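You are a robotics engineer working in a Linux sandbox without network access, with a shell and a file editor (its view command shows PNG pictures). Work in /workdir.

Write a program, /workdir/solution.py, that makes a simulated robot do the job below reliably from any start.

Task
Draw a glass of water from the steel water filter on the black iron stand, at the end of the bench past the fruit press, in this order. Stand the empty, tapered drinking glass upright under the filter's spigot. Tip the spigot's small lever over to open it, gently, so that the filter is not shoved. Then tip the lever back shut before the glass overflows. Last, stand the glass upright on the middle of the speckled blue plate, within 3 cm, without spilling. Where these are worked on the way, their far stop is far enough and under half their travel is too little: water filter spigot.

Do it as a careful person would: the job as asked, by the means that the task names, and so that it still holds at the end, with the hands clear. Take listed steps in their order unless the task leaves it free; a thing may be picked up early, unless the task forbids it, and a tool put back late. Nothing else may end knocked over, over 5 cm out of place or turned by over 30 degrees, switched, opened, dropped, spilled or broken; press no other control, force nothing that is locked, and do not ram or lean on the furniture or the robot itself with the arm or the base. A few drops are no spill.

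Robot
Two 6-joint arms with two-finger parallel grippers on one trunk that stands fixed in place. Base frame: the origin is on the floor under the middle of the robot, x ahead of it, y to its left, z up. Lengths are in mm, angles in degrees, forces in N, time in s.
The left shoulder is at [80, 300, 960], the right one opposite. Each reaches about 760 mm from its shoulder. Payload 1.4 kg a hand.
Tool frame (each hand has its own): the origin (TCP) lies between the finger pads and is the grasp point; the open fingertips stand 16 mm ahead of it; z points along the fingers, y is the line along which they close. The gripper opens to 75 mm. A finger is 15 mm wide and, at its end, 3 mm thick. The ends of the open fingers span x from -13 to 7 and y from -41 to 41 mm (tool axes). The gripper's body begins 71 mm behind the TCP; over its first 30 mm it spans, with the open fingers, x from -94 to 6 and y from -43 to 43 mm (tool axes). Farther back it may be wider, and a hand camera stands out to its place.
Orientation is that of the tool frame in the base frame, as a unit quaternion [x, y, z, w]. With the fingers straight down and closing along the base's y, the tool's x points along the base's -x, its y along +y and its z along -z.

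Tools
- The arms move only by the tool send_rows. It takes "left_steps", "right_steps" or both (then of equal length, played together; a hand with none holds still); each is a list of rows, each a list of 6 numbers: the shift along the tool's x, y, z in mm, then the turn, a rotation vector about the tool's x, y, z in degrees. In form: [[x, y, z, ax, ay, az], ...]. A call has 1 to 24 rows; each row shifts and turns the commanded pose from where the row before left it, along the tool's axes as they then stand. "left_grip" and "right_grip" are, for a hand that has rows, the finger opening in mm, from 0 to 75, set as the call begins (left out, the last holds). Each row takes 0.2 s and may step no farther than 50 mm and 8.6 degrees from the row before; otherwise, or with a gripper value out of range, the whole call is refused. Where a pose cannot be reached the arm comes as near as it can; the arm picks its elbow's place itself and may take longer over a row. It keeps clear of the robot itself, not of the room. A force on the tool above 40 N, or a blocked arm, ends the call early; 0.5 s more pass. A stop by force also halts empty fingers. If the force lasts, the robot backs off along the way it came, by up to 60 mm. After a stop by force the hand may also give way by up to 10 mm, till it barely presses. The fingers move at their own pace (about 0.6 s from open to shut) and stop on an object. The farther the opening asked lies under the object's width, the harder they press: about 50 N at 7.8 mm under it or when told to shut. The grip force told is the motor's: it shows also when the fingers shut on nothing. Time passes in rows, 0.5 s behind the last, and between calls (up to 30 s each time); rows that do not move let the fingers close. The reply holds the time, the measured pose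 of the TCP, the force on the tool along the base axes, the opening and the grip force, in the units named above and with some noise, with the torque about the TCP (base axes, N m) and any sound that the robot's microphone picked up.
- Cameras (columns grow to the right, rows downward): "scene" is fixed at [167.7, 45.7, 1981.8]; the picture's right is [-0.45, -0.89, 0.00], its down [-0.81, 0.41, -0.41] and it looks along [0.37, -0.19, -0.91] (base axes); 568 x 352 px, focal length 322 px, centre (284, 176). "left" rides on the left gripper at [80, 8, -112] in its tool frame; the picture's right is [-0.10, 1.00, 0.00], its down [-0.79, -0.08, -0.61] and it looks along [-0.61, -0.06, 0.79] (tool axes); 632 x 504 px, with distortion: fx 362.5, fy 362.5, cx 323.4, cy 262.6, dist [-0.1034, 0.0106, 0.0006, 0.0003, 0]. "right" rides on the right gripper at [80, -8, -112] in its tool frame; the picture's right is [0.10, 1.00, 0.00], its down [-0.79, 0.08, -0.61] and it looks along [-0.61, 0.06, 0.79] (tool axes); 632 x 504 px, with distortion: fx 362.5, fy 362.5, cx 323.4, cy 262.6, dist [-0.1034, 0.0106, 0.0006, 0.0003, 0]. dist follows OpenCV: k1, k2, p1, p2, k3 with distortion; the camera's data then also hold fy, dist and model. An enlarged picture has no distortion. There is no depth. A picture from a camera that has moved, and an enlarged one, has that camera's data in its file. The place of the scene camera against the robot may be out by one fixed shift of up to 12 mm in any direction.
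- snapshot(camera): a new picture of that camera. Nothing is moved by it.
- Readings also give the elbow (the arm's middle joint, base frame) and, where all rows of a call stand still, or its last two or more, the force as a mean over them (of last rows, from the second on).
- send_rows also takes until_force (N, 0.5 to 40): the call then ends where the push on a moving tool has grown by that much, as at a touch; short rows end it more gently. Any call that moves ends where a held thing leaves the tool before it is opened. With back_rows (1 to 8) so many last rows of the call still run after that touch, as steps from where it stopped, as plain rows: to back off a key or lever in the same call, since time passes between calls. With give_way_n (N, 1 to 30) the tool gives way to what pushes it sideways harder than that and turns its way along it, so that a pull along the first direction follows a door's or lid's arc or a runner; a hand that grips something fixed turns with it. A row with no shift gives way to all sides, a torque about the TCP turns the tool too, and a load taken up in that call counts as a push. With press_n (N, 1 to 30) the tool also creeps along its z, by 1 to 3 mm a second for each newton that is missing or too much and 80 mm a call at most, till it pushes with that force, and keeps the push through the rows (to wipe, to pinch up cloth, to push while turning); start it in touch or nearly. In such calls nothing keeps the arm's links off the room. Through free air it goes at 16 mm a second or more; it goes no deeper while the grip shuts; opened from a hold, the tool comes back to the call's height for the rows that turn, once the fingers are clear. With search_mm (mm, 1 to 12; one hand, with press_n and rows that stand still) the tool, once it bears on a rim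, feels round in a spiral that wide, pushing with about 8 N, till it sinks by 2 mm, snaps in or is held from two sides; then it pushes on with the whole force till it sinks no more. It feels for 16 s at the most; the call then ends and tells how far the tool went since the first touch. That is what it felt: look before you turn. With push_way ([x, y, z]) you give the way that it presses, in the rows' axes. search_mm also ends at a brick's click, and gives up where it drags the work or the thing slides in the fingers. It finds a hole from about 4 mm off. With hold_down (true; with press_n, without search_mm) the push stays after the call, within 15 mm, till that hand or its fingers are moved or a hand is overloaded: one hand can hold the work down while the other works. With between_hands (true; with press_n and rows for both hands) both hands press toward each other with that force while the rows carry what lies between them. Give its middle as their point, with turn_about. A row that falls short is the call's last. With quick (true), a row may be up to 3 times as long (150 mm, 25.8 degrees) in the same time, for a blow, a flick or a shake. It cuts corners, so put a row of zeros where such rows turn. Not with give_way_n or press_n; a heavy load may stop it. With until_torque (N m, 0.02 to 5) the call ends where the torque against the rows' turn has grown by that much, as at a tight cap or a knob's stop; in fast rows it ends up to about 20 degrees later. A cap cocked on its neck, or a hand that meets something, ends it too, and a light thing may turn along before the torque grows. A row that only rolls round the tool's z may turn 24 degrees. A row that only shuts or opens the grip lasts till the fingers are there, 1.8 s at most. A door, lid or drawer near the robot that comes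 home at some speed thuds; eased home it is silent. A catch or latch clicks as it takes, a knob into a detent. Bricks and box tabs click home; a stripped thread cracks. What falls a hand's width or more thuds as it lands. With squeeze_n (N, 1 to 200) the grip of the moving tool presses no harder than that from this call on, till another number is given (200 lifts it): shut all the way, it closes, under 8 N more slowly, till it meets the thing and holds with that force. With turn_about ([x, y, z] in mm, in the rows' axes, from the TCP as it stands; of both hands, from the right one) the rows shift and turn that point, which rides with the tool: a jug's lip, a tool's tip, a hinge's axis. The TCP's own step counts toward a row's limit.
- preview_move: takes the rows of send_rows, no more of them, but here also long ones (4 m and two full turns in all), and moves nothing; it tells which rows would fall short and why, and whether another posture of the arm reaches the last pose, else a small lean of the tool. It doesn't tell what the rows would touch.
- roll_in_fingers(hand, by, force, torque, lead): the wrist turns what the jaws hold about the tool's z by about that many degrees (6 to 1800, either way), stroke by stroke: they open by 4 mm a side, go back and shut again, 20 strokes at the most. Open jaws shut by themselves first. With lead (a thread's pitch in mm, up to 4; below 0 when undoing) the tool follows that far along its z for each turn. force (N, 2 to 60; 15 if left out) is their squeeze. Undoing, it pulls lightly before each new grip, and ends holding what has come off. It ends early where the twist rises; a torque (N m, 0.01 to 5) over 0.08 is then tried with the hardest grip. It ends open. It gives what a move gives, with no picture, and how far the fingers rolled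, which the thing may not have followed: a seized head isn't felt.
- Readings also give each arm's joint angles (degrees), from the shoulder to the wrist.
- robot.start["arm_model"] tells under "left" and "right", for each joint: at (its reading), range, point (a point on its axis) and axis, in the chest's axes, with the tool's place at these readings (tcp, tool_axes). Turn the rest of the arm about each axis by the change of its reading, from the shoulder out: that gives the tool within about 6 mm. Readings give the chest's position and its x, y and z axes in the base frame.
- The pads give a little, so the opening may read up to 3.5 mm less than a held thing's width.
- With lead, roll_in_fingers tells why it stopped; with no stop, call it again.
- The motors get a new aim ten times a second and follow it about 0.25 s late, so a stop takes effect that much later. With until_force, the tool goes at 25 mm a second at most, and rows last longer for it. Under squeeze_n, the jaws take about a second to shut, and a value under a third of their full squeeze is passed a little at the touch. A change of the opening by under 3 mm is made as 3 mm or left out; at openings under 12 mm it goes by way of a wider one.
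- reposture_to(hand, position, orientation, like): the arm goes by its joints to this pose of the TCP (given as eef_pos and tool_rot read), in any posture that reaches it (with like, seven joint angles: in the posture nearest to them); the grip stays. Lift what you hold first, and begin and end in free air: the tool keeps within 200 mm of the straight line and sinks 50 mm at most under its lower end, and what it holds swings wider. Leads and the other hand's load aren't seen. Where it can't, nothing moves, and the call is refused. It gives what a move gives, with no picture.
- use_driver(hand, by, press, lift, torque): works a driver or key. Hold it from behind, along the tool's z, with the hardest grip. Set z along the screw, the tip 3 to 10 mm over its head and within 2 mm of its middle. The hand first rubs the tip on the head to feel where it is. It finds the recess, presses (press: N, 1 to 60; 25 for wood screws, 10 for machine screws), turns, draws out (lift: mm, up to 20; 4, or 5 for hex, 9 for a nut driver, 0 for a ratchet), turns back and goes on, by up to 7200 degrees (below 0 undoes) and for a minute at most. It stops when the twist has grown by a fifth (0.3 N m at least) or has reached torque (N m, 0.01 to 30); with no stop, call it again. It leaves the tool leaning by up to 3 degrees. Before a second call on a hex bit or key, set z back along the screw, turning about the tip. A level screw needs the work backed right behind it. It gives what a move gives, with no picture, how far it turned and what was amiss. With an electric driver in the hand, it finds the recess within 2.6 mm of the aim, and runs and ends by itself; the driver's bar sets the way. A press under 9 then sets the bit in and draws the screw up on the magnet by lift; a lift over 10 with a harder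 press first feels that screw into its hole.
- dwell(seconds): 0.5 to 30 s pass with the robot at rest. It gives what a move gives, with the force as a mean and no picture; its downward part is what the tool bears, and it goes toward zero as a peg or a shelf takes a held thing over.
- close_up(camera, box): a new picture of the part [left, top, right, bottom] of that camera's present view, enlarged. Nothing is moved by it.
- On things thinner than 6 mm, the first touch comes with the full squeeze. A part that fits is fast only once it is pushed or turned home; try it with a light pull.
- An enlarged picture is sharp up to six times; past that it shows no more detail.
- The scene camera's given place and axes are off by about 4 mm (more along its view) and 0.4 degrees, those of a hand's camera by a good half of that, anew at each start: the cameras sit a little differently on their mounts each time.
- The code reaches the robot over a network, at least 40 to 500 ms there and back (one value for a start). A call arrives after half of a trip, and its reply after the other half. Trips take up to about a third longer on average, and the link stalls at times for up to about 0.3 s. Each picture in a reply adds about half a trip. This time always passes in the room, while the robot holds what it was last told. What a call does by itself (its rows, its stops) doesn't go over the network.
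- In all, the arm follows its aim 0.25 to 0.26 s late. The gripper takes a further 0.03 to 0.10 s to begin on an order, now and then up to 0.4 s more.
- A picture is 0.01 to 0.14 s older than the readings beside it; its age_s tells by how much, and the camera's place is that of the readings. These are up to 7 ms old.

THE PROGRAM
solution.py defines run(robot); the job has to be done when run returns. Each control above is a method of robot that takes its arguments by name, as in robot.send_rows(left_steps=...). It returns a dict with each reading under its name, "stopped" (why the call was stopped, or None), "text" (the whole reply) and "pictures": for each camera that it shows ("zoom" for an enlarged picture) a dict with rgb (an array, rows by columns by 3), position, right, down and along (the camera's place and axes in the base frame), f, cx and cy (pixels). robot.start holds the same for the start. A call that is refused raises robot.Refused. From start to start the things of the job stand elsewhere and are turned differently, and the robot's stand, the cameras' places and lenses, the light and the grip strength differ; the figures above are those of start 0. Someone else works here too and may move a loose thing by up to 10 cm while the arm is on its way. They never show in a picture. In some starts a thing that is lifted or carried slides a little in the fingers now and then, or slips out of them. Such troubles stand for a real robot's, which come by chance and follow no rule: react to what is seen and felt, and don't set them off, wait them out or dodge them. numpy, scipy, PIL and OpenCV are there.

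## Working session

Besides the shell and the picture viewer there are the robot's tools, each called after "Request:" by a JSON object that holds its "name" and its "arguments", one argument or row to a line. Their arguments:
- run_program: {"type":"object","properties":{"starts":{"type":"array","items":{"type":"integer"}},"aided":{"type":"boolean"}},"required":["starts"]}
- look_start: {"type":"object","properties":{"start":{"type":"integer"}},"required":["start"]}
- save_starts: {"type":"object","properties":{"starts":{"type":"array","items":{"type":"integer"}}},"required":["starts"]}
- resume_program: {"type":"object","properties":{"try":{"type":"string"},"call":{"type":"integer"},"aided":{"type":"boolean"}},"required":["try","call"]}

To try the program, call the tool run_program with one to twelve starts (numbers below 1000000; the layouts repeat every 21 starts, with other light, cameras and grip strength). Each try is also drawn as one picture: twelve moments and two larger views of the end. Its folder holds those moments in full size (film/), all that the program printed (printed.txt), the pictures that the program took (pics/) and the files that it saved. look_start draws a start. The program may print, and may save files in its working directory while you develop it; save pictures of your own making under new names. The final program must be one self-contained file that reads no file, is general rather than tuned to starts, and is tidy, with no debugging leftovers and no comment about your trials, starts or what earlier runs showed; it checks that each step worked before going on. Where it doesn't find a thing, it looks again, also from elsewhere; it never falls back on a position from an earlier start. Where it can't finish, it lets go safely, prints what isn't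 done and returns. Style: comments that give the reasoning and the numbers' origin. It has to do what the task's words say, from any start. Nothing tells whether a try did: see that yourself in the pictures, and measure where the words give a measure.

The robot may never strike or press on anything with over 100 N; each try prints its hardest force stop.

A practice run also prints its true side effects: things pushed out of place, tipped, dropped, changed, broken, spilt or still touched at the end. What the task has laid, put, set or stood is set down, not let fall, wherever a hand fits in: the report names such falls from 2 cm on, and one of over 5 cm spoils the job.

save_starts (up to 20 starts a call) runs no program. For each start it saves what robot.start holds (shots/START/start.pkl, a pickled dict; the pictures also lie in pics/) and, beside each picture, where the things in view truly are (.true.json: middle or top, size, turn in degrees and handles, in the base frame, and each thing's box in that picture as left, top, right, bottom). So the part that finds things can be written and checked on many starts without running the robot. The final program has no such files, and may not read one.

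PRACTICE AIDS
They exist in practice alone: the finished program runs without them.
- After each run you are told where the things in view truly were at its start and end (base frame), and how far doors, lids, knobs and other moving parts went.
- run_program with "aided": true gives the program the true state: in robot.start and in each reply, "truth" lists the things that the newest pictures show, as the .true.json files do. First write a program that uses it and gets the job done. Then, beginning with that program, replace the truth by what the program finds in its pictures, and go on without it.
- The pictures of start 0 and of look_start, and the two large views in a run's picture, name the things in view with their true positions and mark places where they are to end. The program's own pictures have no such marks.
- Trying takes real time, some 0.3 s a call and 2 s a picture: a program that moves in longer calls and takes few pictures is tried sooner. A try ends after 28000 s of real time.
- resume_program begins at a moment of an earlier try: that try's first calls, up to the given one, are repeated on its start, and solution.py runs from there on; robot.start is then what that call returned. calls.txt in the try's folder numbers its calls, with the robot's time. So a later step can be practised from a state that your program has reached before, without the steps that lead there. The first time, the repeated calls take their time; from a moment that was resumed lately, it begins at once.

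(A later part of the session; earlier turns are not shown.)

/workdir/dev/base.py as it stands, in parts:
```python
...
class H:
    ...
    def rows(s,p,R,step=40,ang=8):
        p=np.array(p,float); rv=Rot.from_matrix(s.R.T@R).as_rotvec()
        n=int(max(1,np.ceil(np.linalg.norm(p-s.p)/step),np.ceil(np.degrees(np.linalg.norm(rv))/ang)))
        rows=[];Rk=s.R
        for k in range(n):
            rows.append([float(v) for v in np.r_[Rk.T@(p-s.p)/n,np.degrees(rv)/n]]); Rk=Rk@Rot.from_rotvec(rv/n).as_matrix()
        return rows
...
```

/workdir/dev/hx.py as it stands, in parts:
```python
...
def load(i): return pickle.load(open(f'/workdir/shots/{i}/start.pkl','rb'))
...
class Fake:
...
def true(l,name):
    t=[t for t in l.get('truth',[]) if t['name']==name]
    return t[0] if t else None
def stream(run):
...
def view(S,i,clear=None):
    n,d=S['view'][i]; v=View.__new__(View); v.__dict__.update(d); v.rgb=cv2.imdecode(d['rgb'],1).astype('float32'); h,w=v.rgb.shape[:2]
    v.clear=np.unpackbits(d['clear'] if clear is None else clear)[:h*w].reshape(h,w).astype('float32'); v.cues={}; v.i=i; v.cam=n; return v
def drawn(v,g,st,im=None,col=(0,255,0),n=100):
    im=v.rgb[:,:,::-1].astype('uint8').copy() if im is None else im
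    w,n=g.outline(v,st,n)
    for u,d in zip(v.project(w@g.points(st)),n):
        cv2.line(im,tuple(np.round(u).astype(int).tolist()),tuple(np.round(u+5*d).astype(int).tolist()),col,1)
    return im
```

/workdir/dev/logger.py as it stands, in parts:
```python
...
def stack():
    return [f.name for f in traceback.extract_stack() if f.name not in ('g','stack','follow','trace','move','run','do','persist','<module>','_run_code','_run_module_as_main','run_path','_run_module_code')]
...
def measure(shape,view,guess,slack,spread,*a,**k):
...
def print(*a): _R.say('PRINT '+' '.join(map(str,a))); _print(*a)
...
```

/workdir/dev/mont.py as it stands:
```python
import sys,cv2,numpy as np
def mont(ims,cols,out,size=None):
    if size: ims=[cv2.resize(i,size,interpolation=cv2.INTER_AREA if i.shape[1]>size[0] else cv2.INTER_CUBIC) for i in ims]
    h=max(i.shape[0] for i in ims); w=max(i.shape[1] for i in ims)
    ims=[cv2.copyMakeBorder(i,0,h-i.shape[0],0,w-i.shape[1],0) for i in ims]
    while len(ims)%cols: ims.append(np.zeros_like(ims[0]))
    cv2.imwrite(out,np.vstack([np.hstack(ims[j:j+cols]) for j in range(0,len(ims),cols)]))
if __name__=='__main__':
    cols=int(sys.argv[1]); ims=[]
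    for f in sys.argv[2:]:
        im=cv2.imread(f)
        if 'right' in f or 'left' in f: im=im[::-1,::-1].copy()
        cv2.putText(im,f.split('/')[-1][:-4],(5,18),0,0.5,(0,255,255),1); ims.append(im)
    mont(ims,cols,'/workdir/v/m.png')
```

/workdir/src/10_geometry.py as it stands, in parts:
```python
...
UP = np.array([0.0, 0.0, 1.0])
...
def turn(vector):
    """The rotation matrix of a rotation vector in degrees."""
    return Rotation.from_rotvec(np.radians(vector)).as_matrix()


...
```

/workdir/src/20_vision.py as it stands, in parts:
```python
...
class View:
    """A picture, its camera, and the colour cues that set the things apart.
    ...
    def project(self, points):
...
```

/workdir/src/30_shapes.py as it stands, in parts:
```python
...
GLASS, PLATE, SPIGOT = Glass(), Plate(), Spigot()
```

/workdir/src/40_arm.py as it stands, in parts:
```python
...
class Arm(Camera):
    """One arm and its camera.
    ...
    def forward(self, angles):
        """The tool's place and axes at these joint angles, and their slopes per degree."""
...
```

View /workdir/runs/020_start2/film.png

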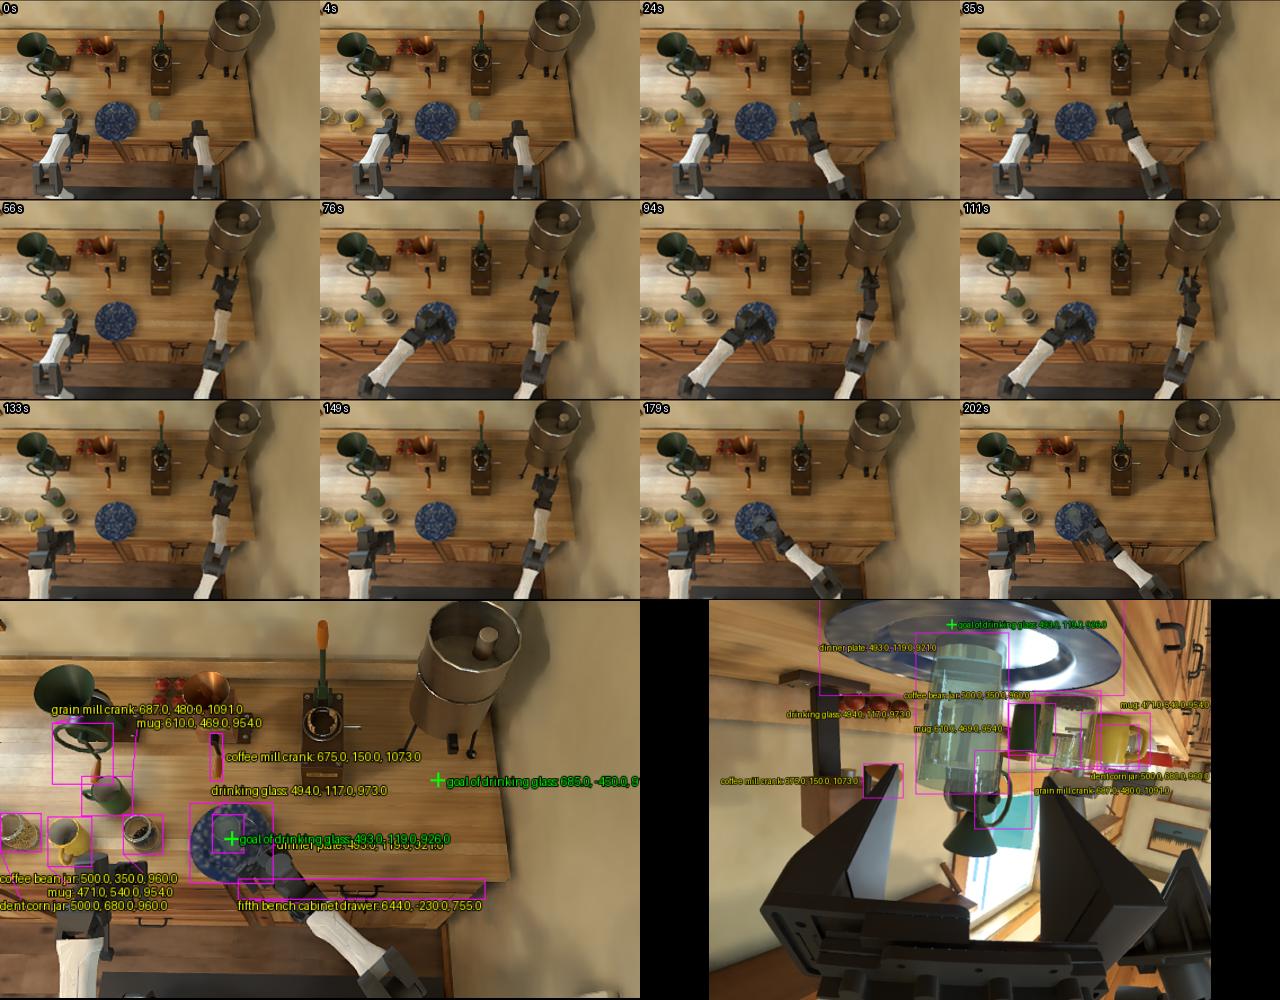

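```bash
cd /workdir && python - <<'E'
import json,glob,numpy as np,cv2,sys
sys.path.insert(0,'dev')
from mont import mont
np.set_printoptions(precision=2,suppress=True)
ims=[]
for f in sorted(glob.glob('runs/019_start2/pics/*.json'))[3:32]:
    j=json.load(open(f)); 
    print(f.split('/')[-1],np.round(j.get('position',[0,0,0])),np.array(j.get('along',[0,0,0])),j.get('time'))
    n=int(f.split('/')[-1][:3])
    if 9<=n<=78:
        im=cv2.imread(f.replace('.json','.png'))[::-1,::-1].copy(); cv2.putText(im,str(n),(5,22),0,0.8,(0,255,255),2); ims.append(cv2.resize(im,(474,378)))
mont(ims,4,'v/m.png')
E
cat runs/019_start2/pics/026_zoom.json | head -30 | tr -d '\n '; ls -la runs/019_start2/.link; head -3 runs/020_start2/calls.txt
```

```text
001_scene.json [  16. -128. 2316.] [ 0.39  0.01 -0.92] None
002_zoom.json [  16. -128. 2316.] [ 0.39  0.01 -0.92] None
003_scene.json [  16. -128. 2316.] [ 0.39  0.01 -0.92] None
004_zoom.json [  16. -128. 2316.] [ 0.39  0.01 -0.92] None
005_scene.json [  16. -128. 2316.] [ 0.39  0.01 -0.92] None
009_zoom.json [ 453. -404. 1098.] [ 0.96 -0.17  0.22] None
010_zoom.json [ 453. -404. 1098.] [ 0.96 -0.17  0.22] None
013_right.json [ 316. -181. 1100.] [ 0.88  0.43 -0.2 ] None
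014_zoom.json [ 316. -181. 1100.] [ 0.88  0.43 -0.2 ] None
016_zoom.json [ 346. -177.  963.] [0.87 0.4  0.28] None
020_zoom.json [ 376. -160.  956.] [0.87 0.4  0.29] None
024_zoom.json [ 402. -147.  957.] [0.87 0.4  0.29] None
026_zoom.json [ 402. -146.  958.] [0.87 0.4  0.29] None
031_zoom.json [ 402. -147.  976.] [0.87 0.4  0.3 ] None
039_zoom.json [ 410. -271.  982.] [0.95 0.11 0.31] None
047_zoom.json [ 429. -396.  981.] [ 0.93 -0.21  0.3 ] None
055_zoom.json [ 559. -434.  980.] [ 0.93 -0.21  0.31] None
062_zoom.json [ 560. -432.  974.] [ 0.92 -0.22  0.31] None
074_zoom.json [ 461. -400. 1112.] [ 0.93 -0.22  0.28] None
075_zoom.json [ 461. -400. 1112.] [ 0.93 -0.22  0.28] None
078_right.json [ 400. -389. 1057.] [ 0.97 -0.23  0.1 ] None
079_zoom.json [ 400. -389. 1057.] [ 0.97 -0.23  0.1 ] None
080_zoom.json [ 400. -389. 1057.] [ 0.97 -0.23  0.1 ] None
081_zoom.json [ 400. -389. 1057.] [ 0.97 -0.23  0.1 ] None
082_zoom.json [ 400. -389. 1057.] [ 0.97 -0.23  0.1 ] None
083_scene.json [  16. -128. 2316.] [ 0.39  0.01 -0.92] None
085_right.json [ 260. -369. 1140.] [ 0.94 -0.3  -0.15] None
086_zoom.json [ 260. -369. 1140.] [ 0.94 -0.3  -0.15] None
087_zoom.json [ 260. -369. 1140.] [ 0.94 -0.3  -0.15] None
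{"position":[402.5,-146.5,957.9],"right":[-0.4204,0.9069,0.0274],"down":[-0.2493,-0.1445,0.9576],"along":[0.8725,0.3957,0.2868],"f":335.9,"cx":297.1,"cy":287.7,"age_s":0.034}total 736
drwxr-xr-x 2 agent agent 4096 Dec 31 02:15 .
drwxr-xr-x 4 agent agent 4096 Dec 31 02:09 ..
-rw-r--r-- 1 agent agent 4584 Jan  1  1970 answer0
-rw-r--r-- 1 agent agent 1737 Jan  1  1970 answer1
-rw-r--r-- 1 agent agent 3658 Jan  1  1970 answer10
-rw-r--r-- 1 agent agent 2141 Jan  1  1970 answer11
-rw-r--r-- 1 agent agent 2035 Jan  1  1970 answer12
-rw-r--r-- 1 agent agent 3486 Jan  1  1970 answer13
-rw-r--r-- 1 agent agent 2035 Jan  1  1970 answer14
-rw-r--r-- 1 agent agent 3484 Jan  1  1970 answer15
-rw-r--r-- 1 agent agent 3488 Jan  1  1970 answer16
-rw-r--r-- 1 agent agent 2035 Jan  1  1970 answer17
-rw-r--r-- 1 agent agent 3478 Jan  1  1970 answer18
-rw-r--r-- 1 agent agent 3488 Jan  1  1970 answer19
-rw-r--r-- 1 agent agent 1815 Jan  1  1970 answer2
-rw-r--r-- 1 agent agent 2035 Jan  1  1970 answer20
-rw-r--r-- 1 agent agent 3646 Jan  1  1970 answer21
-rw-r--r-- 1 agent agent 2035 Jan  1  1970 answer22
-rw-r--r-- 1 agent agent 3474 Jan  1  1970 answer23
-rw-r--r-- 1 agent agent 3486 Jan  1  1970 answer24
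-rw-r--r-- 1 agent agent 3482 Jan  1  1970 answer25
-rw-r--r-- 1 agent agent 2035 Jan  1  1970 answer26
-rw-r--r-- 1 agent agent 3793 Jan  1  1970 answer27
-rw-r--r-- 1 agent agent 3791 Jan  1  1970 answer28
-rw-r--r-- 1 agent agent 3785 Jan  1  1970 answer29
-rw-r--r-- 1 agent agent 1737 Jan  1  1970 answer3
-rw-r--r-- 1 agent agent 3823 Jan  1  1970 answer30
-rw-r--r-- 1 agent agent 3825 Jan  1  1970 answer31
-rw-r--r-- 1 agent agent 2528 Jan  1  1970 answer32
-rw-r--r-- 1 agent agent 3795 Jan  1  1970 answer33
-rw-r--r-- 1 agent agent 3785 Jan  1  1970 answer34
-rw-r--r-- 1 agent agent 3779 Jan  1  1970 answer35
-rw-r--r-- 1 agent agent 3785 Jan  1  1970 answer36
-rw-r--r-- 1 agent agent 3781 Jan  1  1970 answer37
-rw-r--r-- 1 agent agent 2308 Jan  1  1970 answer38
-rw-r--r-- 1 agent agent 3783 Jan  1  1970 answer39
-rw-r--r-- 1 agent agent 1999 Jan  1  1970 answer4
-rw-r--r-- 1 agent agent 3783 Jan  1  1970 answer40
-rw-r--r-- 1 agent agent 3797 Jan  1  1970 answer41
-rw-r--r-- 1 agent agent 3793 Jan  1  1970 answer42
-rw-r--r-- 1 agent agent 3789 Jan  1  1970 answer43
-rw-r--r-- 1 agent agent 2124 Jan  1  1970 answer44
-rw-r--r-- 1 agent agent 3601 Jan  1  1970 answer45
-rw-r--r-- 1 agent agent 3601 Jan  1  1970 answer46
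-rw-r--r-- 1 agent agent 3607 Jan  1  1970 answer47
-rw-r--r-- 1 agent agent 3605 Jan  1  1970 answer48
-rw-r--r-- 1 agent agent 3605 Jan  1  1970 answer49
-rw-r--r-- 1 agent agent 1921 Jan  1  1970 answer5
-rw-r--r-- 1 agent agent 2124 Jan  1  1970 answer50
-rw-r--r-- 1 agent agent 3595 Jan  1  1970 answer51
-rw-r--r-- 1 agent agent 3609 Jan  1  1970 answer52
-rw-r--r-- 1 agent agent 3607 Jan  1  1970 answer53
-rw-r--r-- 1 agent agent 4297 Jan  1  1970 answer54
-rw-r--r-- 1 agent agent 3812 Jan  1  1970 answer55
-rw-r--r-- 1 agent agent 3650 Jan  1  1970 answer56
-rw-r--r-- 1 agent agent 3882 Jan  1  1970 answer57
-rw-r--r-- 1 agent agent 3872 Jan  1  1970 answer58
-rw-r--r-- 1 agent agent 2527 Jan  1  1970 answer59
-rw-r--r-- 1 agent agent 3257 Jan  1  1970 answer6
-rw-r--r-- 1 agent agent 2527 Jan  1  1970 answer60
-rw-r--r-- 1 agent agent 3842 Jan  1  1970 answer61
-rw-r--r-- 1 agent agent 2229 Jan  1  1970 answer62
-rw-r--r-- 1 agent agent 2307 Jan  1  1970 answer63
-rw-r--r-- 1 agent agent 2307 Jan  1  1970 answer64
-rw-r--r-- 1 agent agent 2307 Jan  1  1970 answer65
-rw-r--r-- 1 agent agent 2307 Jan  1  1970 answer66
-rw-r--r-- 1 agent agent 2229 Jan  1  1970 answer67
-rw-r--r-- 1 agent agent 3486 Jan  1  1970 answer68
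-rw-r--r-- 1 agent agent 1875 Jan  1  1970 answer69
-rw-r--r-- 1 agent agent 3980 Jan  1  1970 answer7
-rw-r--r-- 1 agent agent 1953 Jan  1  1970 answer70
-rw-r--r-- 1 agent agent 1953 Jan  1  1970 answer71
-rw-r--r-- 1 agent agent 1953 Jan  1  1970 answer72
-rw-r--r-- 1 agent agent 1953 Jan  1  1970 answer73
-rw-r--r-- 1 agent agent 1875 Jan  1  1970 answer74
-rw-r--r-- 1 agent agent 4060 Jan  1  1970 answer75
-rw-r--r-- 1 agent agent 2449 Jan  1  1970 answer76
-rw-r--r-- 1 agent agent 2527 Jan  1  1970 answer77
-rw-r--r-- 1 agent agent 2527 Jan  1  1970 answer78
-rw-r--r-- 1 agent agent 2527 Jan  1  1970 answer79
-rw-r--r-- 1 agent agent 2527 Jan  1  1970 answer8
-rw-r--r-- 1 agent agent 2527 Jan  1  1970 answer80
-rw-r--r-- 1 agent agent 3752 Jan  1  1970 answer81
-rw-r--r-- 1 agent agent 2141 Jan  1  1970 answer82
-rw-r--r-- 1 agent agent 2219 Jan  1  1970 answer83
-rw-r--r-- 1 agent agent 2219 Jan  1  1970 answer84
-rw-r--r-- 1 agent agent 2219 Jan  1  1970 answer85
-rw-r--r-- 1 agent agent 2219 Jan  1  1970 answer86
-rw-r--r-- 1 agent agent 1921 Jan  1  1970 answer87
-rw-r--r-- 1 agent agent 3339 Jan  1  1970 answer88
-rw-r--r-- 1 agent agent 1542 Jan  1  1970 answer89
-rw-r--r-- 1 agent agent 2527 Jan  1  1970 answer9
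-rw-r--r-- 1 agent agent   64 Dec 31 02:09 call1
-rw-r--r-- 1 agent agent 2153 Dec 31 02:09 call10
-rw-r--r-- 1 agent agent   64 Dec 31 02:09 call11
-rw-r--r-- 1 agent agent   92 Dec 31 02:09 call12
-rw-r--r-- 1 agent agent 1068 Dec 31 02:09 call13
-rw-r--r-- 1 agent agent   92 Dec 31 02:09 call14
-rw-r--r-- 1 agent agent  813 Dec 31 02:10 call15
-rw-r--r-- 1 agent agent  314 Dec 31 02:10 call16
-rw-r--r-- 1 agent agent   91 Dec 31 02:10 call17
-rw-r--r-- 1 agent agent  694 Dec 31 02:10 call18
-rw-r--r-- 1 agent agent  314 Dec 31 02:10 call19
-rw-r--r-- 1 agent agent   93 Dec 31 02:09 call2
-rw-r--r-- 1 agent agent   90 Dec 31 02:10 call20
-rw-r--r-- 1 agent agent  169 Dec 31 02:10 call21
-rw-r--r-- 1 agent agent   90 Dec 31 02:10 call22
-rw-r--r-- 1 agent agent  566 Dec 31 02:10 call23
-rw-r--r-- 1 agent agent  581 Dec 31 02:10 call24
-rw-r--r-- 1 agent agent  324 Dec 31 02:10 call25
-rw-r--r-- 1 agent agent   90 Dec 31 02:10 call26
-rw-r--r-- 1 agent agent 1946 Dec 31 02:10 call27
-rw-r--r-- 1 agent agent  302 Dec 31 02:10 call28
-rw-r--r-- 1 agent agent  313 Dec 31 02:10 call29
-rw-r--r-- 1 agent agent   64 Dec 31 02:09 call3
-rw-r--r-- 1 agent agent  312 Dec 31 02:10 call30
-rw-r--r-- 1 agent agent  312 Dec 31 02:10 call31
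-rw-r--r-- 1 agent agent   90 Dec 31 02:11 call32
-rw-r--r-- 1 agent agent 1952 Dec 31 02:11 call33
-rw-r--r-- 1 agent agent  316 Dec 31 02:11 call34
-rw-r--r-- 1 agent agent  314 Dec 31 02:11 call35
-rw-r--r-- 1 agent agent  309 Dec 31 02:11 call36
-rw-r--r-- 1 agent agent  315 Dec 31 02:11 call37
-rw-r--r-- 1 agent agent   90 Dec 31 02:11 call38
-rw-r--r-- 1 agent agent 2346 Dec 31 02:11 call39
-rw-r--r-- 1 agent agent   92 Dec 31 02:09 call4
-rw-r--r-- 1 agent agent  436 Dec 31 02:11 call40
-rw-r--r-- 1 agent agent  307 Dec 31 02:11 call41
-rw-r--r-- 1 agent agent  312 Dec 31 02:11 call42
-rw-r--r-- 1 agent agent  312 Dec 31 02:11 call43
-rw-r--r-- 1 agent agent   90 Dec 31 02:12 call44
-rw-r--r-- 1 agent agent  562 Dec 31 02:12 call45
-rw-r--r-- 1 agent agent  560 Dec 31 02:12 call46
-rw-r--r-- 1 agent agent  571 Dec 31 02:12 call47
-rw-r--r-- 1 agent agent  564 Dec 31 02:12 call48
-rw-r--r-- 1 agent agent  436 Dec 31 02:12 call49
-rw-r--r-- 1 agent agent   64 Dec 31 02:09 call5
-rw-r--r-- 1 agent agent   90 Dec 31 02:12 call50
-rw-r--r-- 1 agent agent 1081 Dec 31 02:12 call51
-rw-r--r-- 1 agent agent  317 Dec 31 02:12 call52
-rw-r--r-- 1 agent agent  322 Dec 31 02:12 call53
-rw-r--r-- 1 agent agent  133 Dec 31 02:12 call54
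-rw-r--r-- 1 agent agent  243 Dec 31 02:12 call55
-rw-r--r-- 1 agent agent 1510 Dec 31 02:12 call56
-rw-r--r-- 1 agent agent 1259 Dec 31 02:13 call57
-rw-r--r-- 1 agent agent  442 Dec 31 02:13 call58
-rw-r--r-- 1 agent agent   92 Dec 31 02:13 call59
-rw-r--r-- 1 agent agent 1484 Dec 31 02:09 call6
-rw-r--r-- 1 agent agent   93 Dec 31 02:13 call60
-rw-r--r-- 1 agent agent  682 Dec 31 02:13 call61
-rw-r--r-- 1 agent agent   64 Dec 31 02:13 call62
-rw-r--r-- 1 agent agent   92 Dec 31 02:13 call63
-rw-r--r-- 1 agent agent   92 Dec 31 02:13 call64
-rw-r--r-- 1 agent agent   92 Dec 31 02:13 call65
-rw-r--r-- 1 agent agent   92 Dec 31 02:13 call66
-rw-r--r-- 1 agent agent   64 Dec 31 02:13 call67
-rw-r--r-- 1 agent agent 1044 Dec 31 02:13 call68
-rw-r--r-- 1 agent agent   64 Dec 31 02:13 call69
-rw-r--r-- 1 agent agent 1783 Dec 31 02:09 call7
-rw-r--r-- 1 agent agent   93 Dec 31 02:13 call70
-rw-r--r-- 1 agent agent   93 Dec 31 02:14 call71
-rw-r--r-- 1 agent agent   93 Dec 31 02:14 call72
-rw-r--r-- 1 agent agent   93 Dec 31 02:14 call73
-rw-r--r-- 1 agent agent   64 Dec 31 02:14 call74
-rw-r--r-- 1 agent agent 1178 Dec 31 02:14 call75
-rw-r--r-- 1 agent agent   64 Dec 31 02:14 call76
-rw-r--r-- 1 agent agent   92 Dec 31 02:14 call77
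-rw-r--r-- 1 agent agent   92 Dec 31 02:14 call78
-rw-r--r-- 1 agent agent   92 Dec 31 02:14 call79
-rw-r--r-- 1 agent agent   92 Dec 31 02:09 call8
-rw-r--r-- 1 agent agent   92 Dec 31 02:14 call80
-rw-r--r-- 1 agent agent 1661 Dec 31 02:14 call81
-rw-r--r-- 1 agent agent   64 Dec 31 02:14 call82
-rw-r--r-- 1 agent agent   93 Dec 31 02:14 call83
-rw-r--r-- 1 agent agent   93 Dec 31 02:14 call84
-rw-r--r-- 1 agent agent   93 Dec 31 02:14 call85
-rw-r--r-- 1 agent agent   93 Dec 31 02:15 call86
-rw-r--r-- 1 agent agent   64 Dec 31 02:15 call87
-rw-r--r-- 1 agent agent 1295 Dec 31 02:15 call88
-rw-r--r-- 1 agent agent   64 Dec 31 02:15 call89
-rw-r--r-- 1 agent agent   93 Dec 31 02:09 call9
-rw-r--r-- 1 agent agent    5 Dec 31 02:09 pid
-rw-r--r-- 1 agent agent    0 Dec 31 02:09 up
1 0.3 s snapshot
2 1.1 s close_up
3 2.2 s snapshot
```

View /workdir/v/m.png

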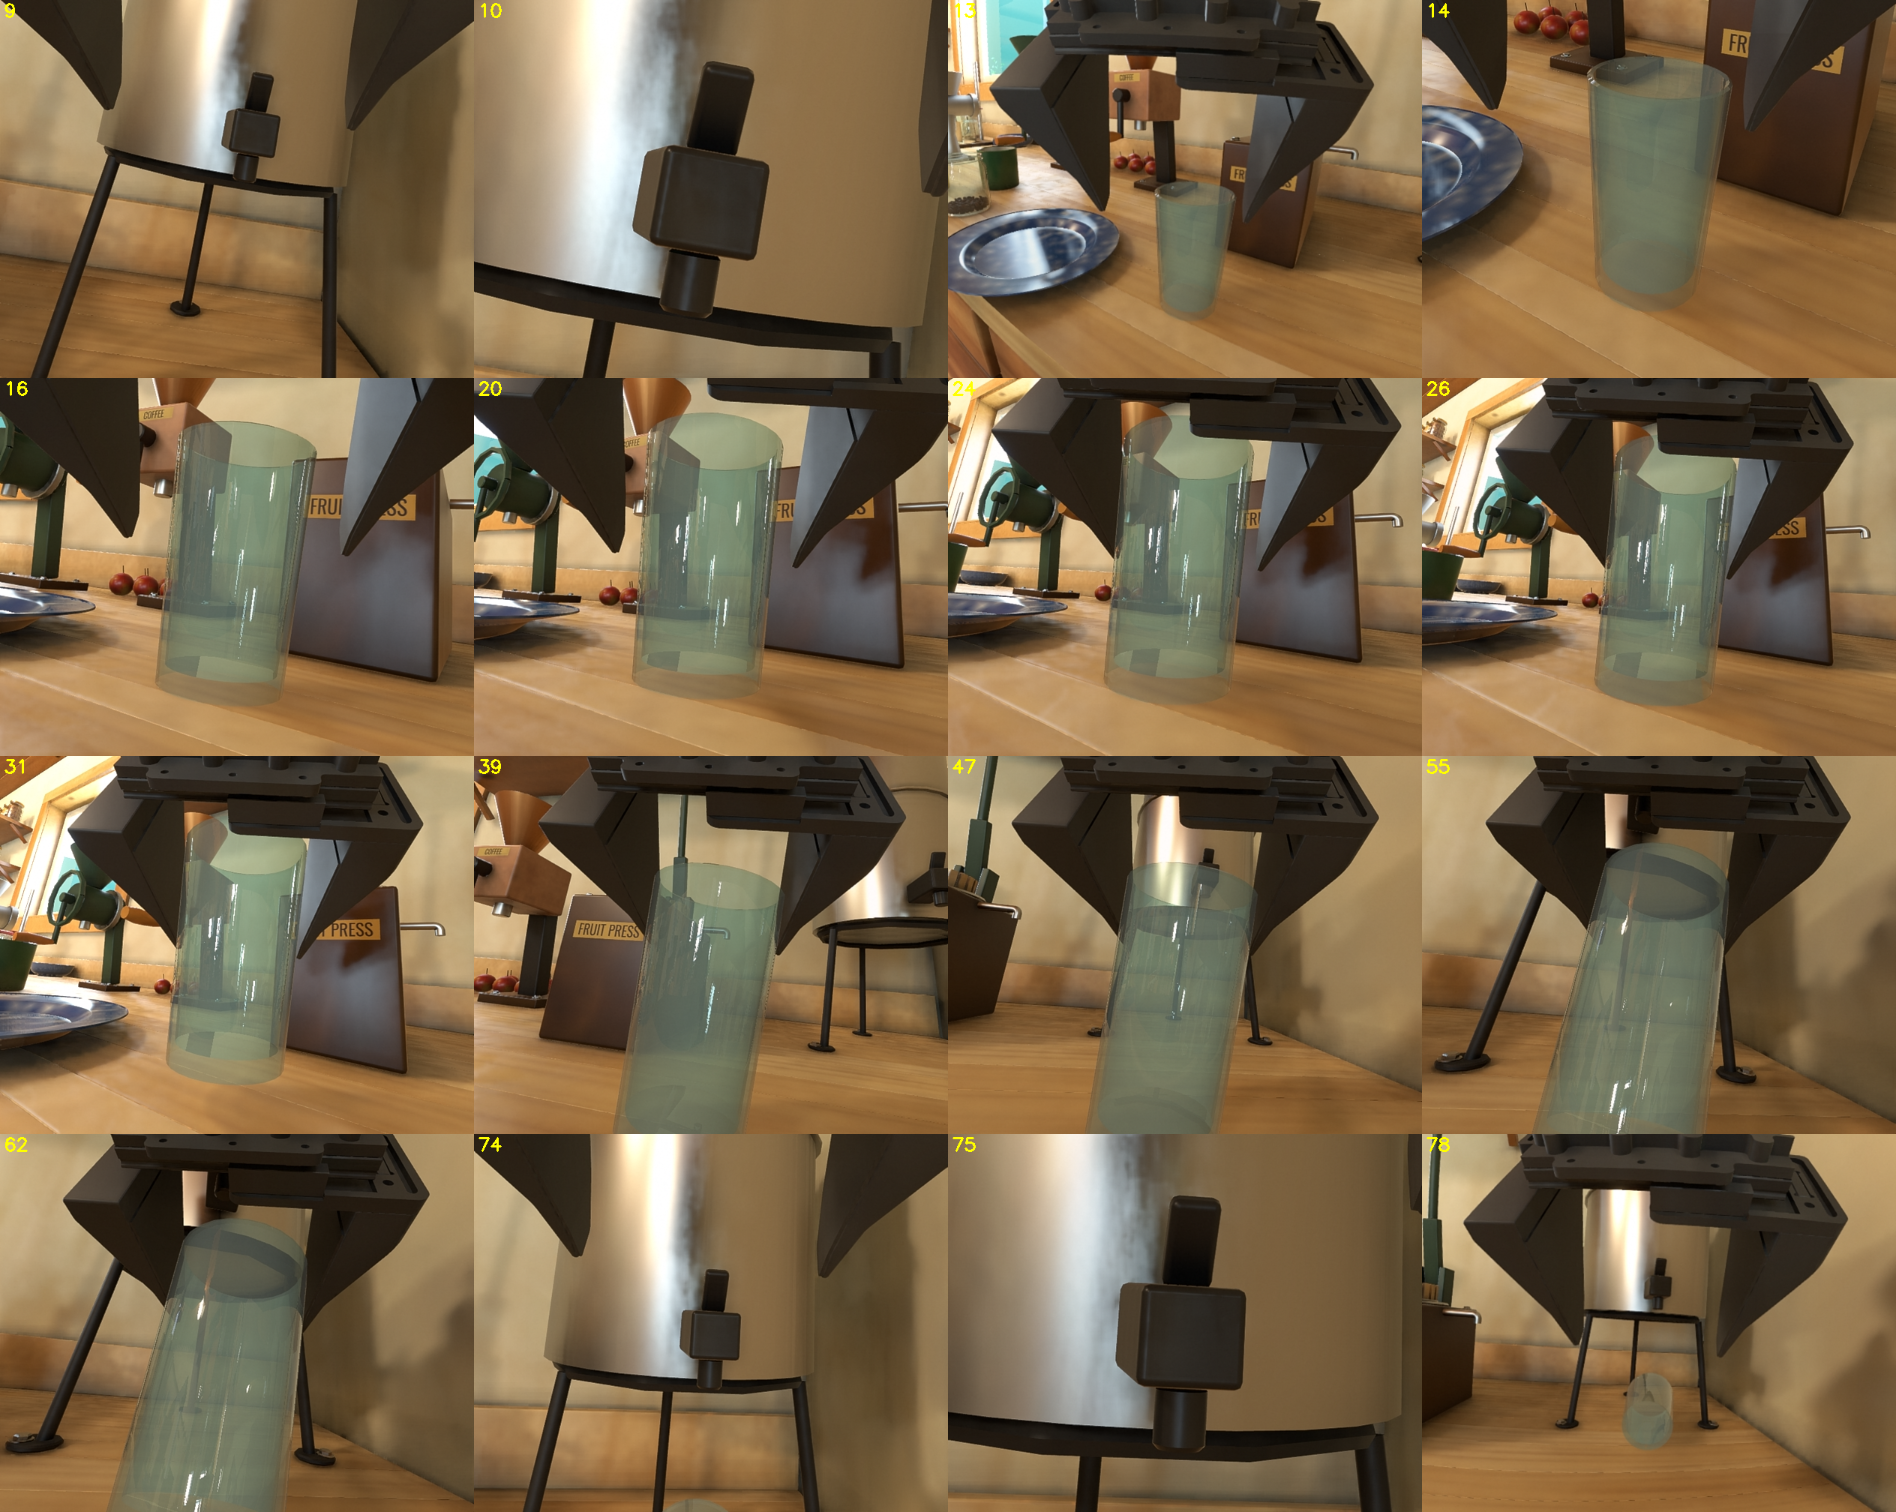

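```bash
cd /workdir/dev && cat > t20.py <<'E'
from hx import *
ims=[]
for n in (26,31,39,47,55,62):
    j=json.load(open(f'/workdir/runs/019_start2/pics/{n:03d}_zoom.json')); j['rgb']=cv2.imread(f'/workdir/runs/019_start2/pics/{n:03d}_zoom.png')[:,:,::-1]
    v=View(j)
    # tool from camera
    C=np.array([[0.10,1.0,0],[-0.79,0.08,-0.61],[-0.61,0.06,0.79]]); C=Rotation.from_matrix(C).as_matrix()
    axes=v.axes.T@C; place=v.origin-axes@[80,-8,-112]
    if n==26: hold=None
    best=None
    for dz in (0,-15,-30,-45):
      for lean in (0,10,20,30,-10):
        ax=axes[:,1]; R=turn(ax*lean)
        foot=place+R@(-(66-dz)*UP)
        g=np.r_[foot,ax*lean]
        st,q=GLASS.measure(v,g,12,[12,12,12,8,8,0])
        if best is None or q>best[1]: best=st,q
    st,q=best
    axis=turn(st[3:6])@UP
    rel=turn(st[3:6]).T@(place-st[:3])
    print(n,st,round(q,2),'tcp',place,'tcp in glass',rel,'lean about y',st[3:6]@axes[:,1])
    im=drawn(v,GLASS,st)[::-1,::-1].copy(); ims.append(cv2.resize(im,(474,378)))
mont(ims,3,'/workdir/v/m.png')
E
python t20.py
```

```text
26 [526.3 -78.1 926.8   7.6  -0.8   0. ] 0.74 tcp [523.9 -91.2 992.8] tcp in glass [-1.5 -4.3 67.2] lean about y -3.6671394647553903
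31 [527.2 -77.4 946.3   7.8  -1.9  -1.1] 0.79 tcp [ 523.2  -91.3 1012.4] tcp in glass [-1.6 -4.8 67.4] lean about y -4.929836159757041
39 [ 551.4 -239.   926.7    7.4   -3.4    0. ] 0.69 tcp [ 542.1 -256.2 1020. ] tcp in glass [-3.6 -5.  95.1] lean about y -3.9898527505310404
47 [ 573.7 -411.8  926.7    5.6   -5.5    0. ] 0.68 tcp [ 558.3 -425.1 1018.7] tcp in glass [-6.5 -4.1 93.9] lean about y -3.9411962455535967
55 [ 670.8 -445.4  925.8    9.     9.     0.9] 0.76 tcp [ 688.1 -464.2 1017.2] tcp in glass [ 2.5 -4.3 94.7] lean about y 11.013795371084356
62 [ 665.4 -440.   922.4   11.3   11.9    1.8] 0.82 tcp [ 688.3 -462.6 1012.6] tcp in glass [ 3.  -4.6 95.7] lean about y 14.523437669942147
```

View /workdir/v/m.png

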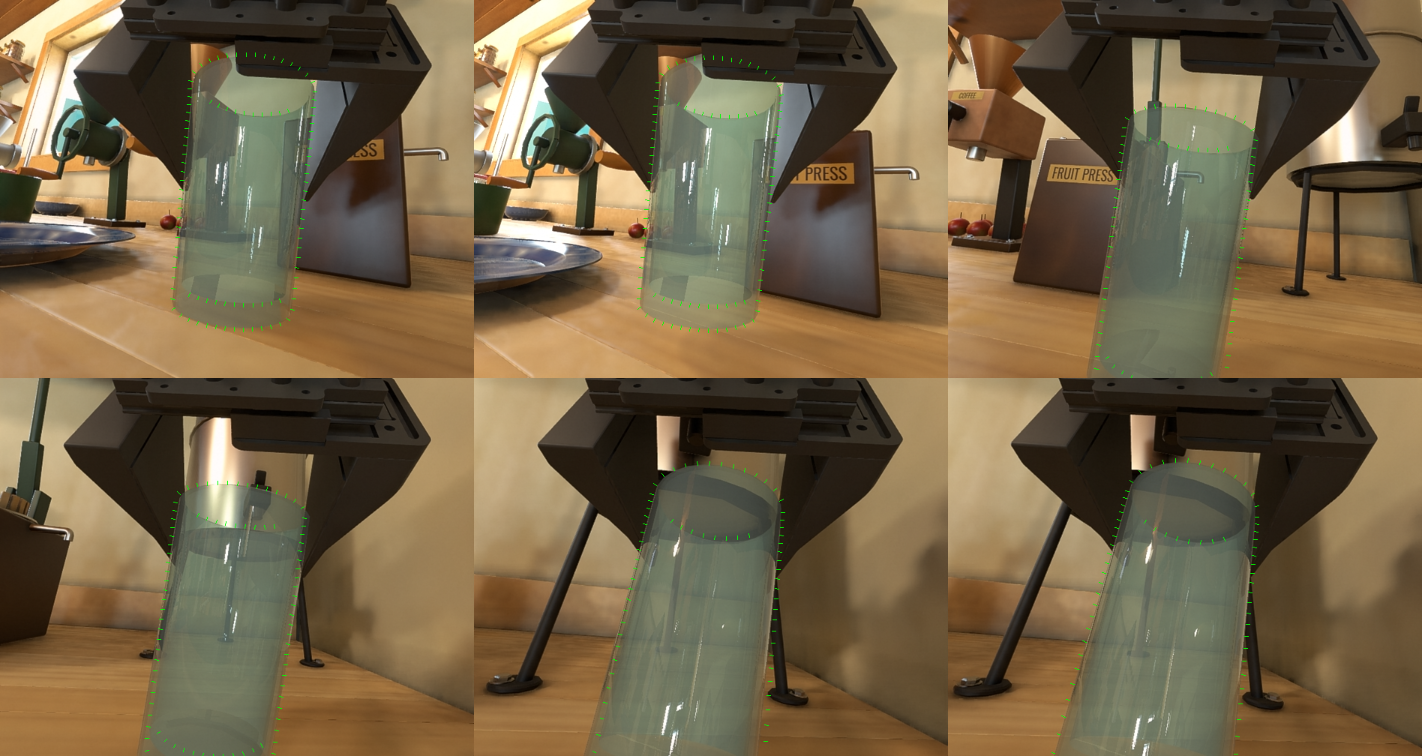

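```bash
cd /workdir/dev && cat > t21.py <<'E'
from hx import *
np.set_printoptions(precision=2)
K=np.array([80,80,80,10,10,10.])
for run in sys.argv[1:]:
    if run.startswith('019'):
        L=pickle.load(open(f'/workdir/runs/{run}/leads.pkl','rb')); log=pickle.load(open(f'/workdir/runs/{run}/log.pkl','rb')); start=log[0][1]; calls={i:l[1] for i,l in enumerate(log)}
    else:
        S=stream(run); L=S['lead']; start=S['start']; calls=S['call']
    arm=Arm(Fake(start),'right'); rows={0:[],1:[],2:[]}; clicked=False
    for l in L:
        c=calls[l['i']]; clicked|='click' in c['text']
        if l['name']!='right' or not l['free']: continue
        t=true(c,'drinking glass'); w=c['right_grip_width']
        if not t: continue
        held=55<w<72
        if held and t['foot_top_z'][0]<920: continue
        sl=arm.forward(l['angles'])[2][2]*3.283/K
        rows[0 if not held else 1+clicked].append(np.r_[l['sag'],sl])
    base=np.mean(rows[0],0)[:6]; print(run,'free',base,'sd',np.std(rows[0],0)[:6])
    for k in (1,2):
        r=np.array(rows[k]); w=((r[:,:6]-base)*r[:,6:]).sum(0)/(r[:,6:]**2).sum(0)
        print('  load',w[1:4],'per N',r[:,6:].mean(0),'resid',np.std(r[:,:6]-w*r[:,6:],0))
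E
python t21.py 019_start4 020_start2 020_start17; cut -c1-150 ../runs/020_start17/fits.txt | grep -v "^  \[" | awk '{print}' | sed -n '1,22p;60,90p'
```

```text
019_start4 free [-0.04 -0.19  0.13 -0.21  0.    0.11] sd [0.09 0.37 0.32 0.31 0.24 0.2 ]
  load [2.1  2.77 1.97] per N [ 0.   -0.37 -0.32 -1.15  0.    0.  ] resid [ nan 0.35 0.26 0.34 0.13 0.14]
  load [4.36 4.29 4.21] per N [ 0.   -0.4  -0.32 -1.14 -0.    0.  ] resid [ nan 0.47 0.37 0.38 0.19 0.15]
020_start2 free [-0.05  0.14 -0.01 -0.25  0.06  0.08] sd [0.1  0.32 0.27 0.28 0.21 0.14]
  load [2.58 1.55 2.21] per N [ 0.   -0.36 -0.31 -1.14  0.   -0.  ] resid [ nan 0.41 0.17 0.19 0.19 0.1 ]
  load [4.84 4.35 4.44] per N [ 0.   -0.35 -0.32 -1.13 -0.    0.  ] resid [ nan 0.35 0.32 0.2  0.22 0.13]
020_start17 free [-0.06 -0.02  0.1  -0.24  0.02 -0.09] sd [0.12 0.26 0.27 0.36 0.27 0.2 ]
  load [1.61 3.17 1.74] per N [ 0.   -0.27 -0.29 -0.91  0.22 -0.  ] resid [ nan 0.12 0.09 0.27 0.14 0.13]
  load [4.04 3.96 4.42] per N [ 0.   -0.32 -0.31 -1.11  0.   -0.  ] resid [ nan 0.18 0.24 0.45 0.25 0.11]
[6] 5.5 find_spigot>lift_hand>rise r [ 237 -461 1089] w 74.9 g 345 -260 910 0 
[7] 8.7 fill_glass>find_spigot>swing r [ 486 -426 1130] w 74.9 g 345 -260 910 0 
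[10] 15.2 find_glass>overlook>swing r [ 238 -220 1056] w 74.9 g 345 -260 910 0 
[13] 18.6 stand_under_spigot>pick>reach r [ 300 -221  975] w 74.9 g 345 -260 910 0 
[15] 20.9 stand_under_spigot>pick>reach r [ 324 -240  972] w 74.9 g 345 -260 910 0 
[17] 23.4 stand_under_spigot>pick>reach r [ 344 -262  973] w 74.9 g 345 -260 910 0 
[18] 24.5 stand_under_spigot>pick>reach r [ 344 -261  968] w 74.9 g 345 -260 910 0 
[20] 26.3 stand_under_spigot>pick>grip r [ 344 -261  968] w 66.7 g 345 -260 910 0 
[22] 28.4 stand_under_spigot>carry>reach r [ 341 -262  979] w 66.7 g 342 -261 919 2 
[23] 29.4 stand_under_spigot>carry>reach r [ 345 -258  985] w 66.7 g 346 -257 926 2 
[25] 32.4 stand_under_spigot>carry>reach r [ 397 -336  973] w 66.7 g 397 -337 914 4 
[26] 33.5 stand_under_spigot>carry>reach r [ 401 -331  981] w 66.7 g 400 -333 924 2 
[28] 36.6 stand_under_spigot>carry>reach r [ 459 -410  976] w 66.7 g 458 -410 919 2 
[29] 37.6 stand_under_spigot>carry>reach r [ 463 -408  981] w 66.7 g 462 -410 925 1 
[31] 42.5 stand_under_spigot>carry>reach r [ 592 -441  980] w 66.7 g 591 -443 923 1 
[33] 44.4 set_down>carry>reach r [ 592 -443  971] w 66.7 g 592 -444 914 1 
[35] 46.7 fill_glass>stand_under_spigot>set_down r [ 595 -442  965] w 66.7 g 594 -444 910 1 
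[36] 47.7 fill_glass>stand_under_spigot>set_down r [ 595 -442  965] w 66.7 g 594 -444 910 1 
[37] 48.7 fill_glass>stand_under_spigot>set_down r [ 596 -442  965] w 66.7 g 595 -444 910 1 
[38] 50.1 set_down>let_go>grip r [ 596 -443  965] w 74.9 g 596 -444 910 0 
[39] 52.8 stand_under_spigot>set_down>let_go r [ 531 -426  982] w 74.9 g 596 -444 910 0 
[40] 55.4 draw_water>post_watcher>rise l [ 305  302 1099] w 74.9 g 596 -444 910 0 
[104] 137.3 stand_on_plate>carry>reach r [ 451    6 1010] w 67.7 g 448 11 946 1 
[107] 140.7 stand_on_plate>carry>reach r [489  28 995] w 67.7 g 485 35 929 3 
[110] 144.7 set_down>carry>reach r [516  48 980] w 67.7 g 512 54 915 3 
[112] 147.0 stand_on_plate>set_down r [520  52 979] w 67.7 g 516 57 915 2 
[113] 148.0 stand_on_plate>set_down r [522  54 978] w 67.3 g 518 59 915 1 
[114] 149.0 stand_on_plate>set_down r [524  55 978] w 67.3 g 519 60 915 1 
[115] 150.0 set_down>let_go>grip r [529  60 988] w 74.9 g 519 60 915 0 
[116] 152.4 stand_on_plate>set_down>let_go r [ 484   26 1028] w 74.9 g 519 60 915 0 
[117] 154.7 stand_on_plate r [ 434  -16 1010] w 74.9 g 519 60 915 0 
PRINT The glass stands 2 mm from the plate's middle.
peak 139 MB cpu 23 s/workdir/dev/t21.py:21: RuntimeWarning: invalid value encountered in divide
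  r=np.array(rows[k]); w=((r[:,:6]-base)*r[:,6:]).sum(0)/(r[:,6:]**2).sum(0)
```

View /workdir/runs/020_start17/film.png

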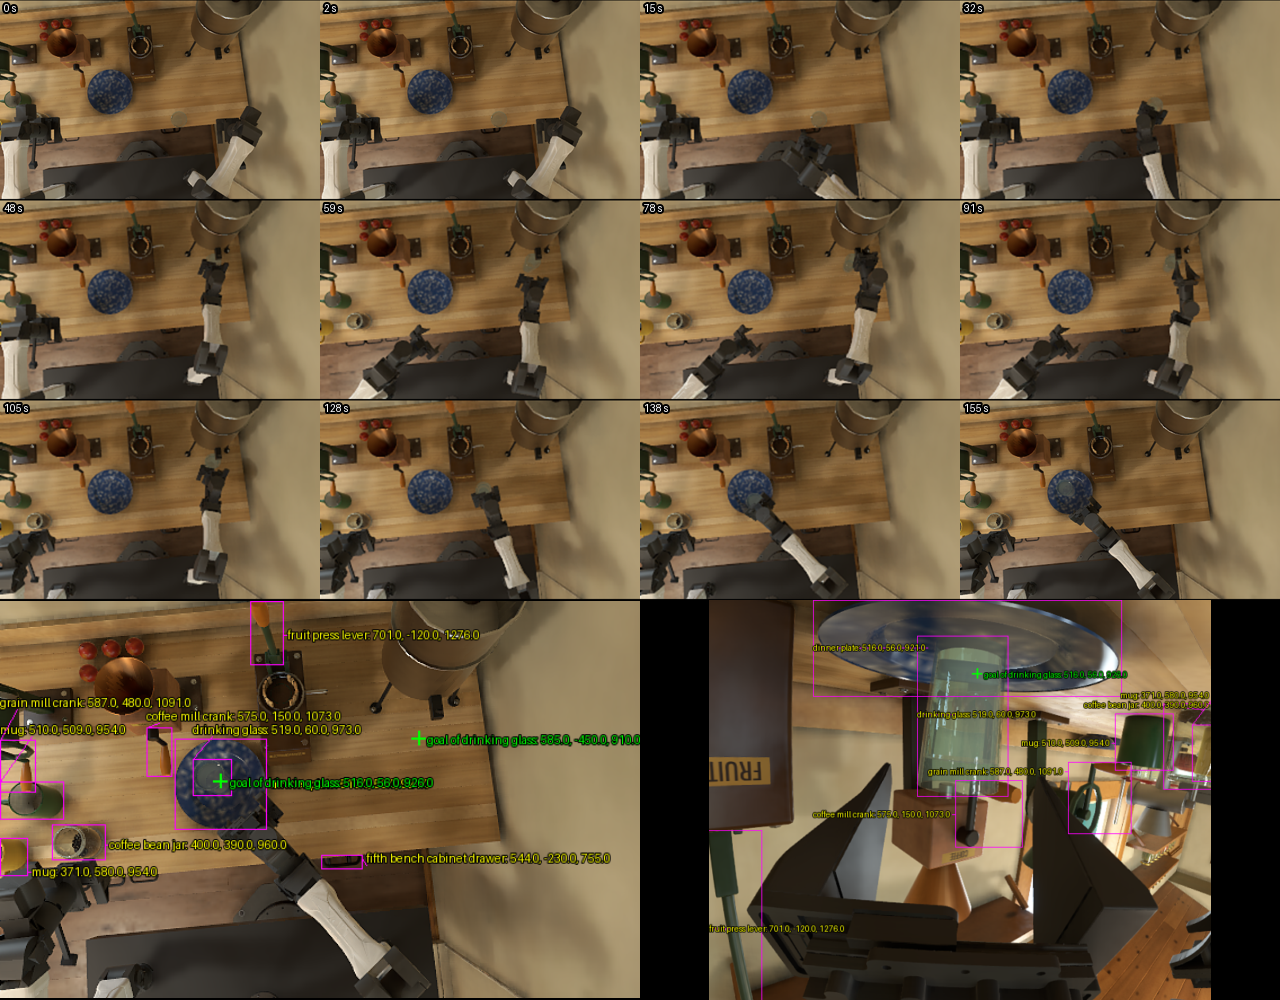

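```bash
cd /workdir/dev && cat > t22.py <<'E'
from hx import *
S=stream('020_start2'); S2=stream('020_start17'); ims=[]
for SS,i in ((S,24),(S,89),(S,99),(S,104),(S2,108),(S2,111)):
    v=view(SS,i); r,g,b=np.log(cv2.GaussianBlur(v.rgb,(0,0),0.8)+12).transpose(2,0,1)
    row=[v.rgb[:,:,::-1].astype('uint8')]
    for c in (g-r,g-np.maximum(r,b)):
        row.append(cv2.cvtColor(np.clip((c+0.45)*330,0,255).astype('uint8'),cv2.COLOR_GRAY2BGR))
    ims+= [cv2.resize(x[::-1,::-1],(316,252),interpolation=cv2.INTER_AREA) for x in row]
mont(ims,6,'/workdir/v/m.png')
# top view of the bench from the scene camera of start 2
v=View(S['start']['pictures']['scene'])
xs=np.arange(950,330,-1.0); ys=np.arange(350,-650,-1.0)
P=np.stack(np.meshgrid(xs,ys,indexing='ij'),-1); P=np.concatenate([P,np.full(P.shape[:2]+(1,),903.)],-1)
px=v.project(P).astype('float32'); im=cv2.remap(v.rgb,px,None,cv2.INTER_CUBIC)[:,:,::-1].clip(0,255).astype('uint8').copy()
for x in range(400,950,100): cv2.line(im,(0,950-x),(1000,950-x),(0,255,255),1); cv2.putText(im,str(x),(2,950-x-3),0,0.45,(0,255,255),1)
for y in range(-600,350,100): cv2.line(im,(350-y,0),(350-y,620),(0,255,255),1); cv2.putText(im,str(y),(350-y+2,612),0,0.45,(0,255,255),1)
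cv2.imwrite('/workdir/v/top.png',im)
E
python t22.py
```

```text
(no output)
```

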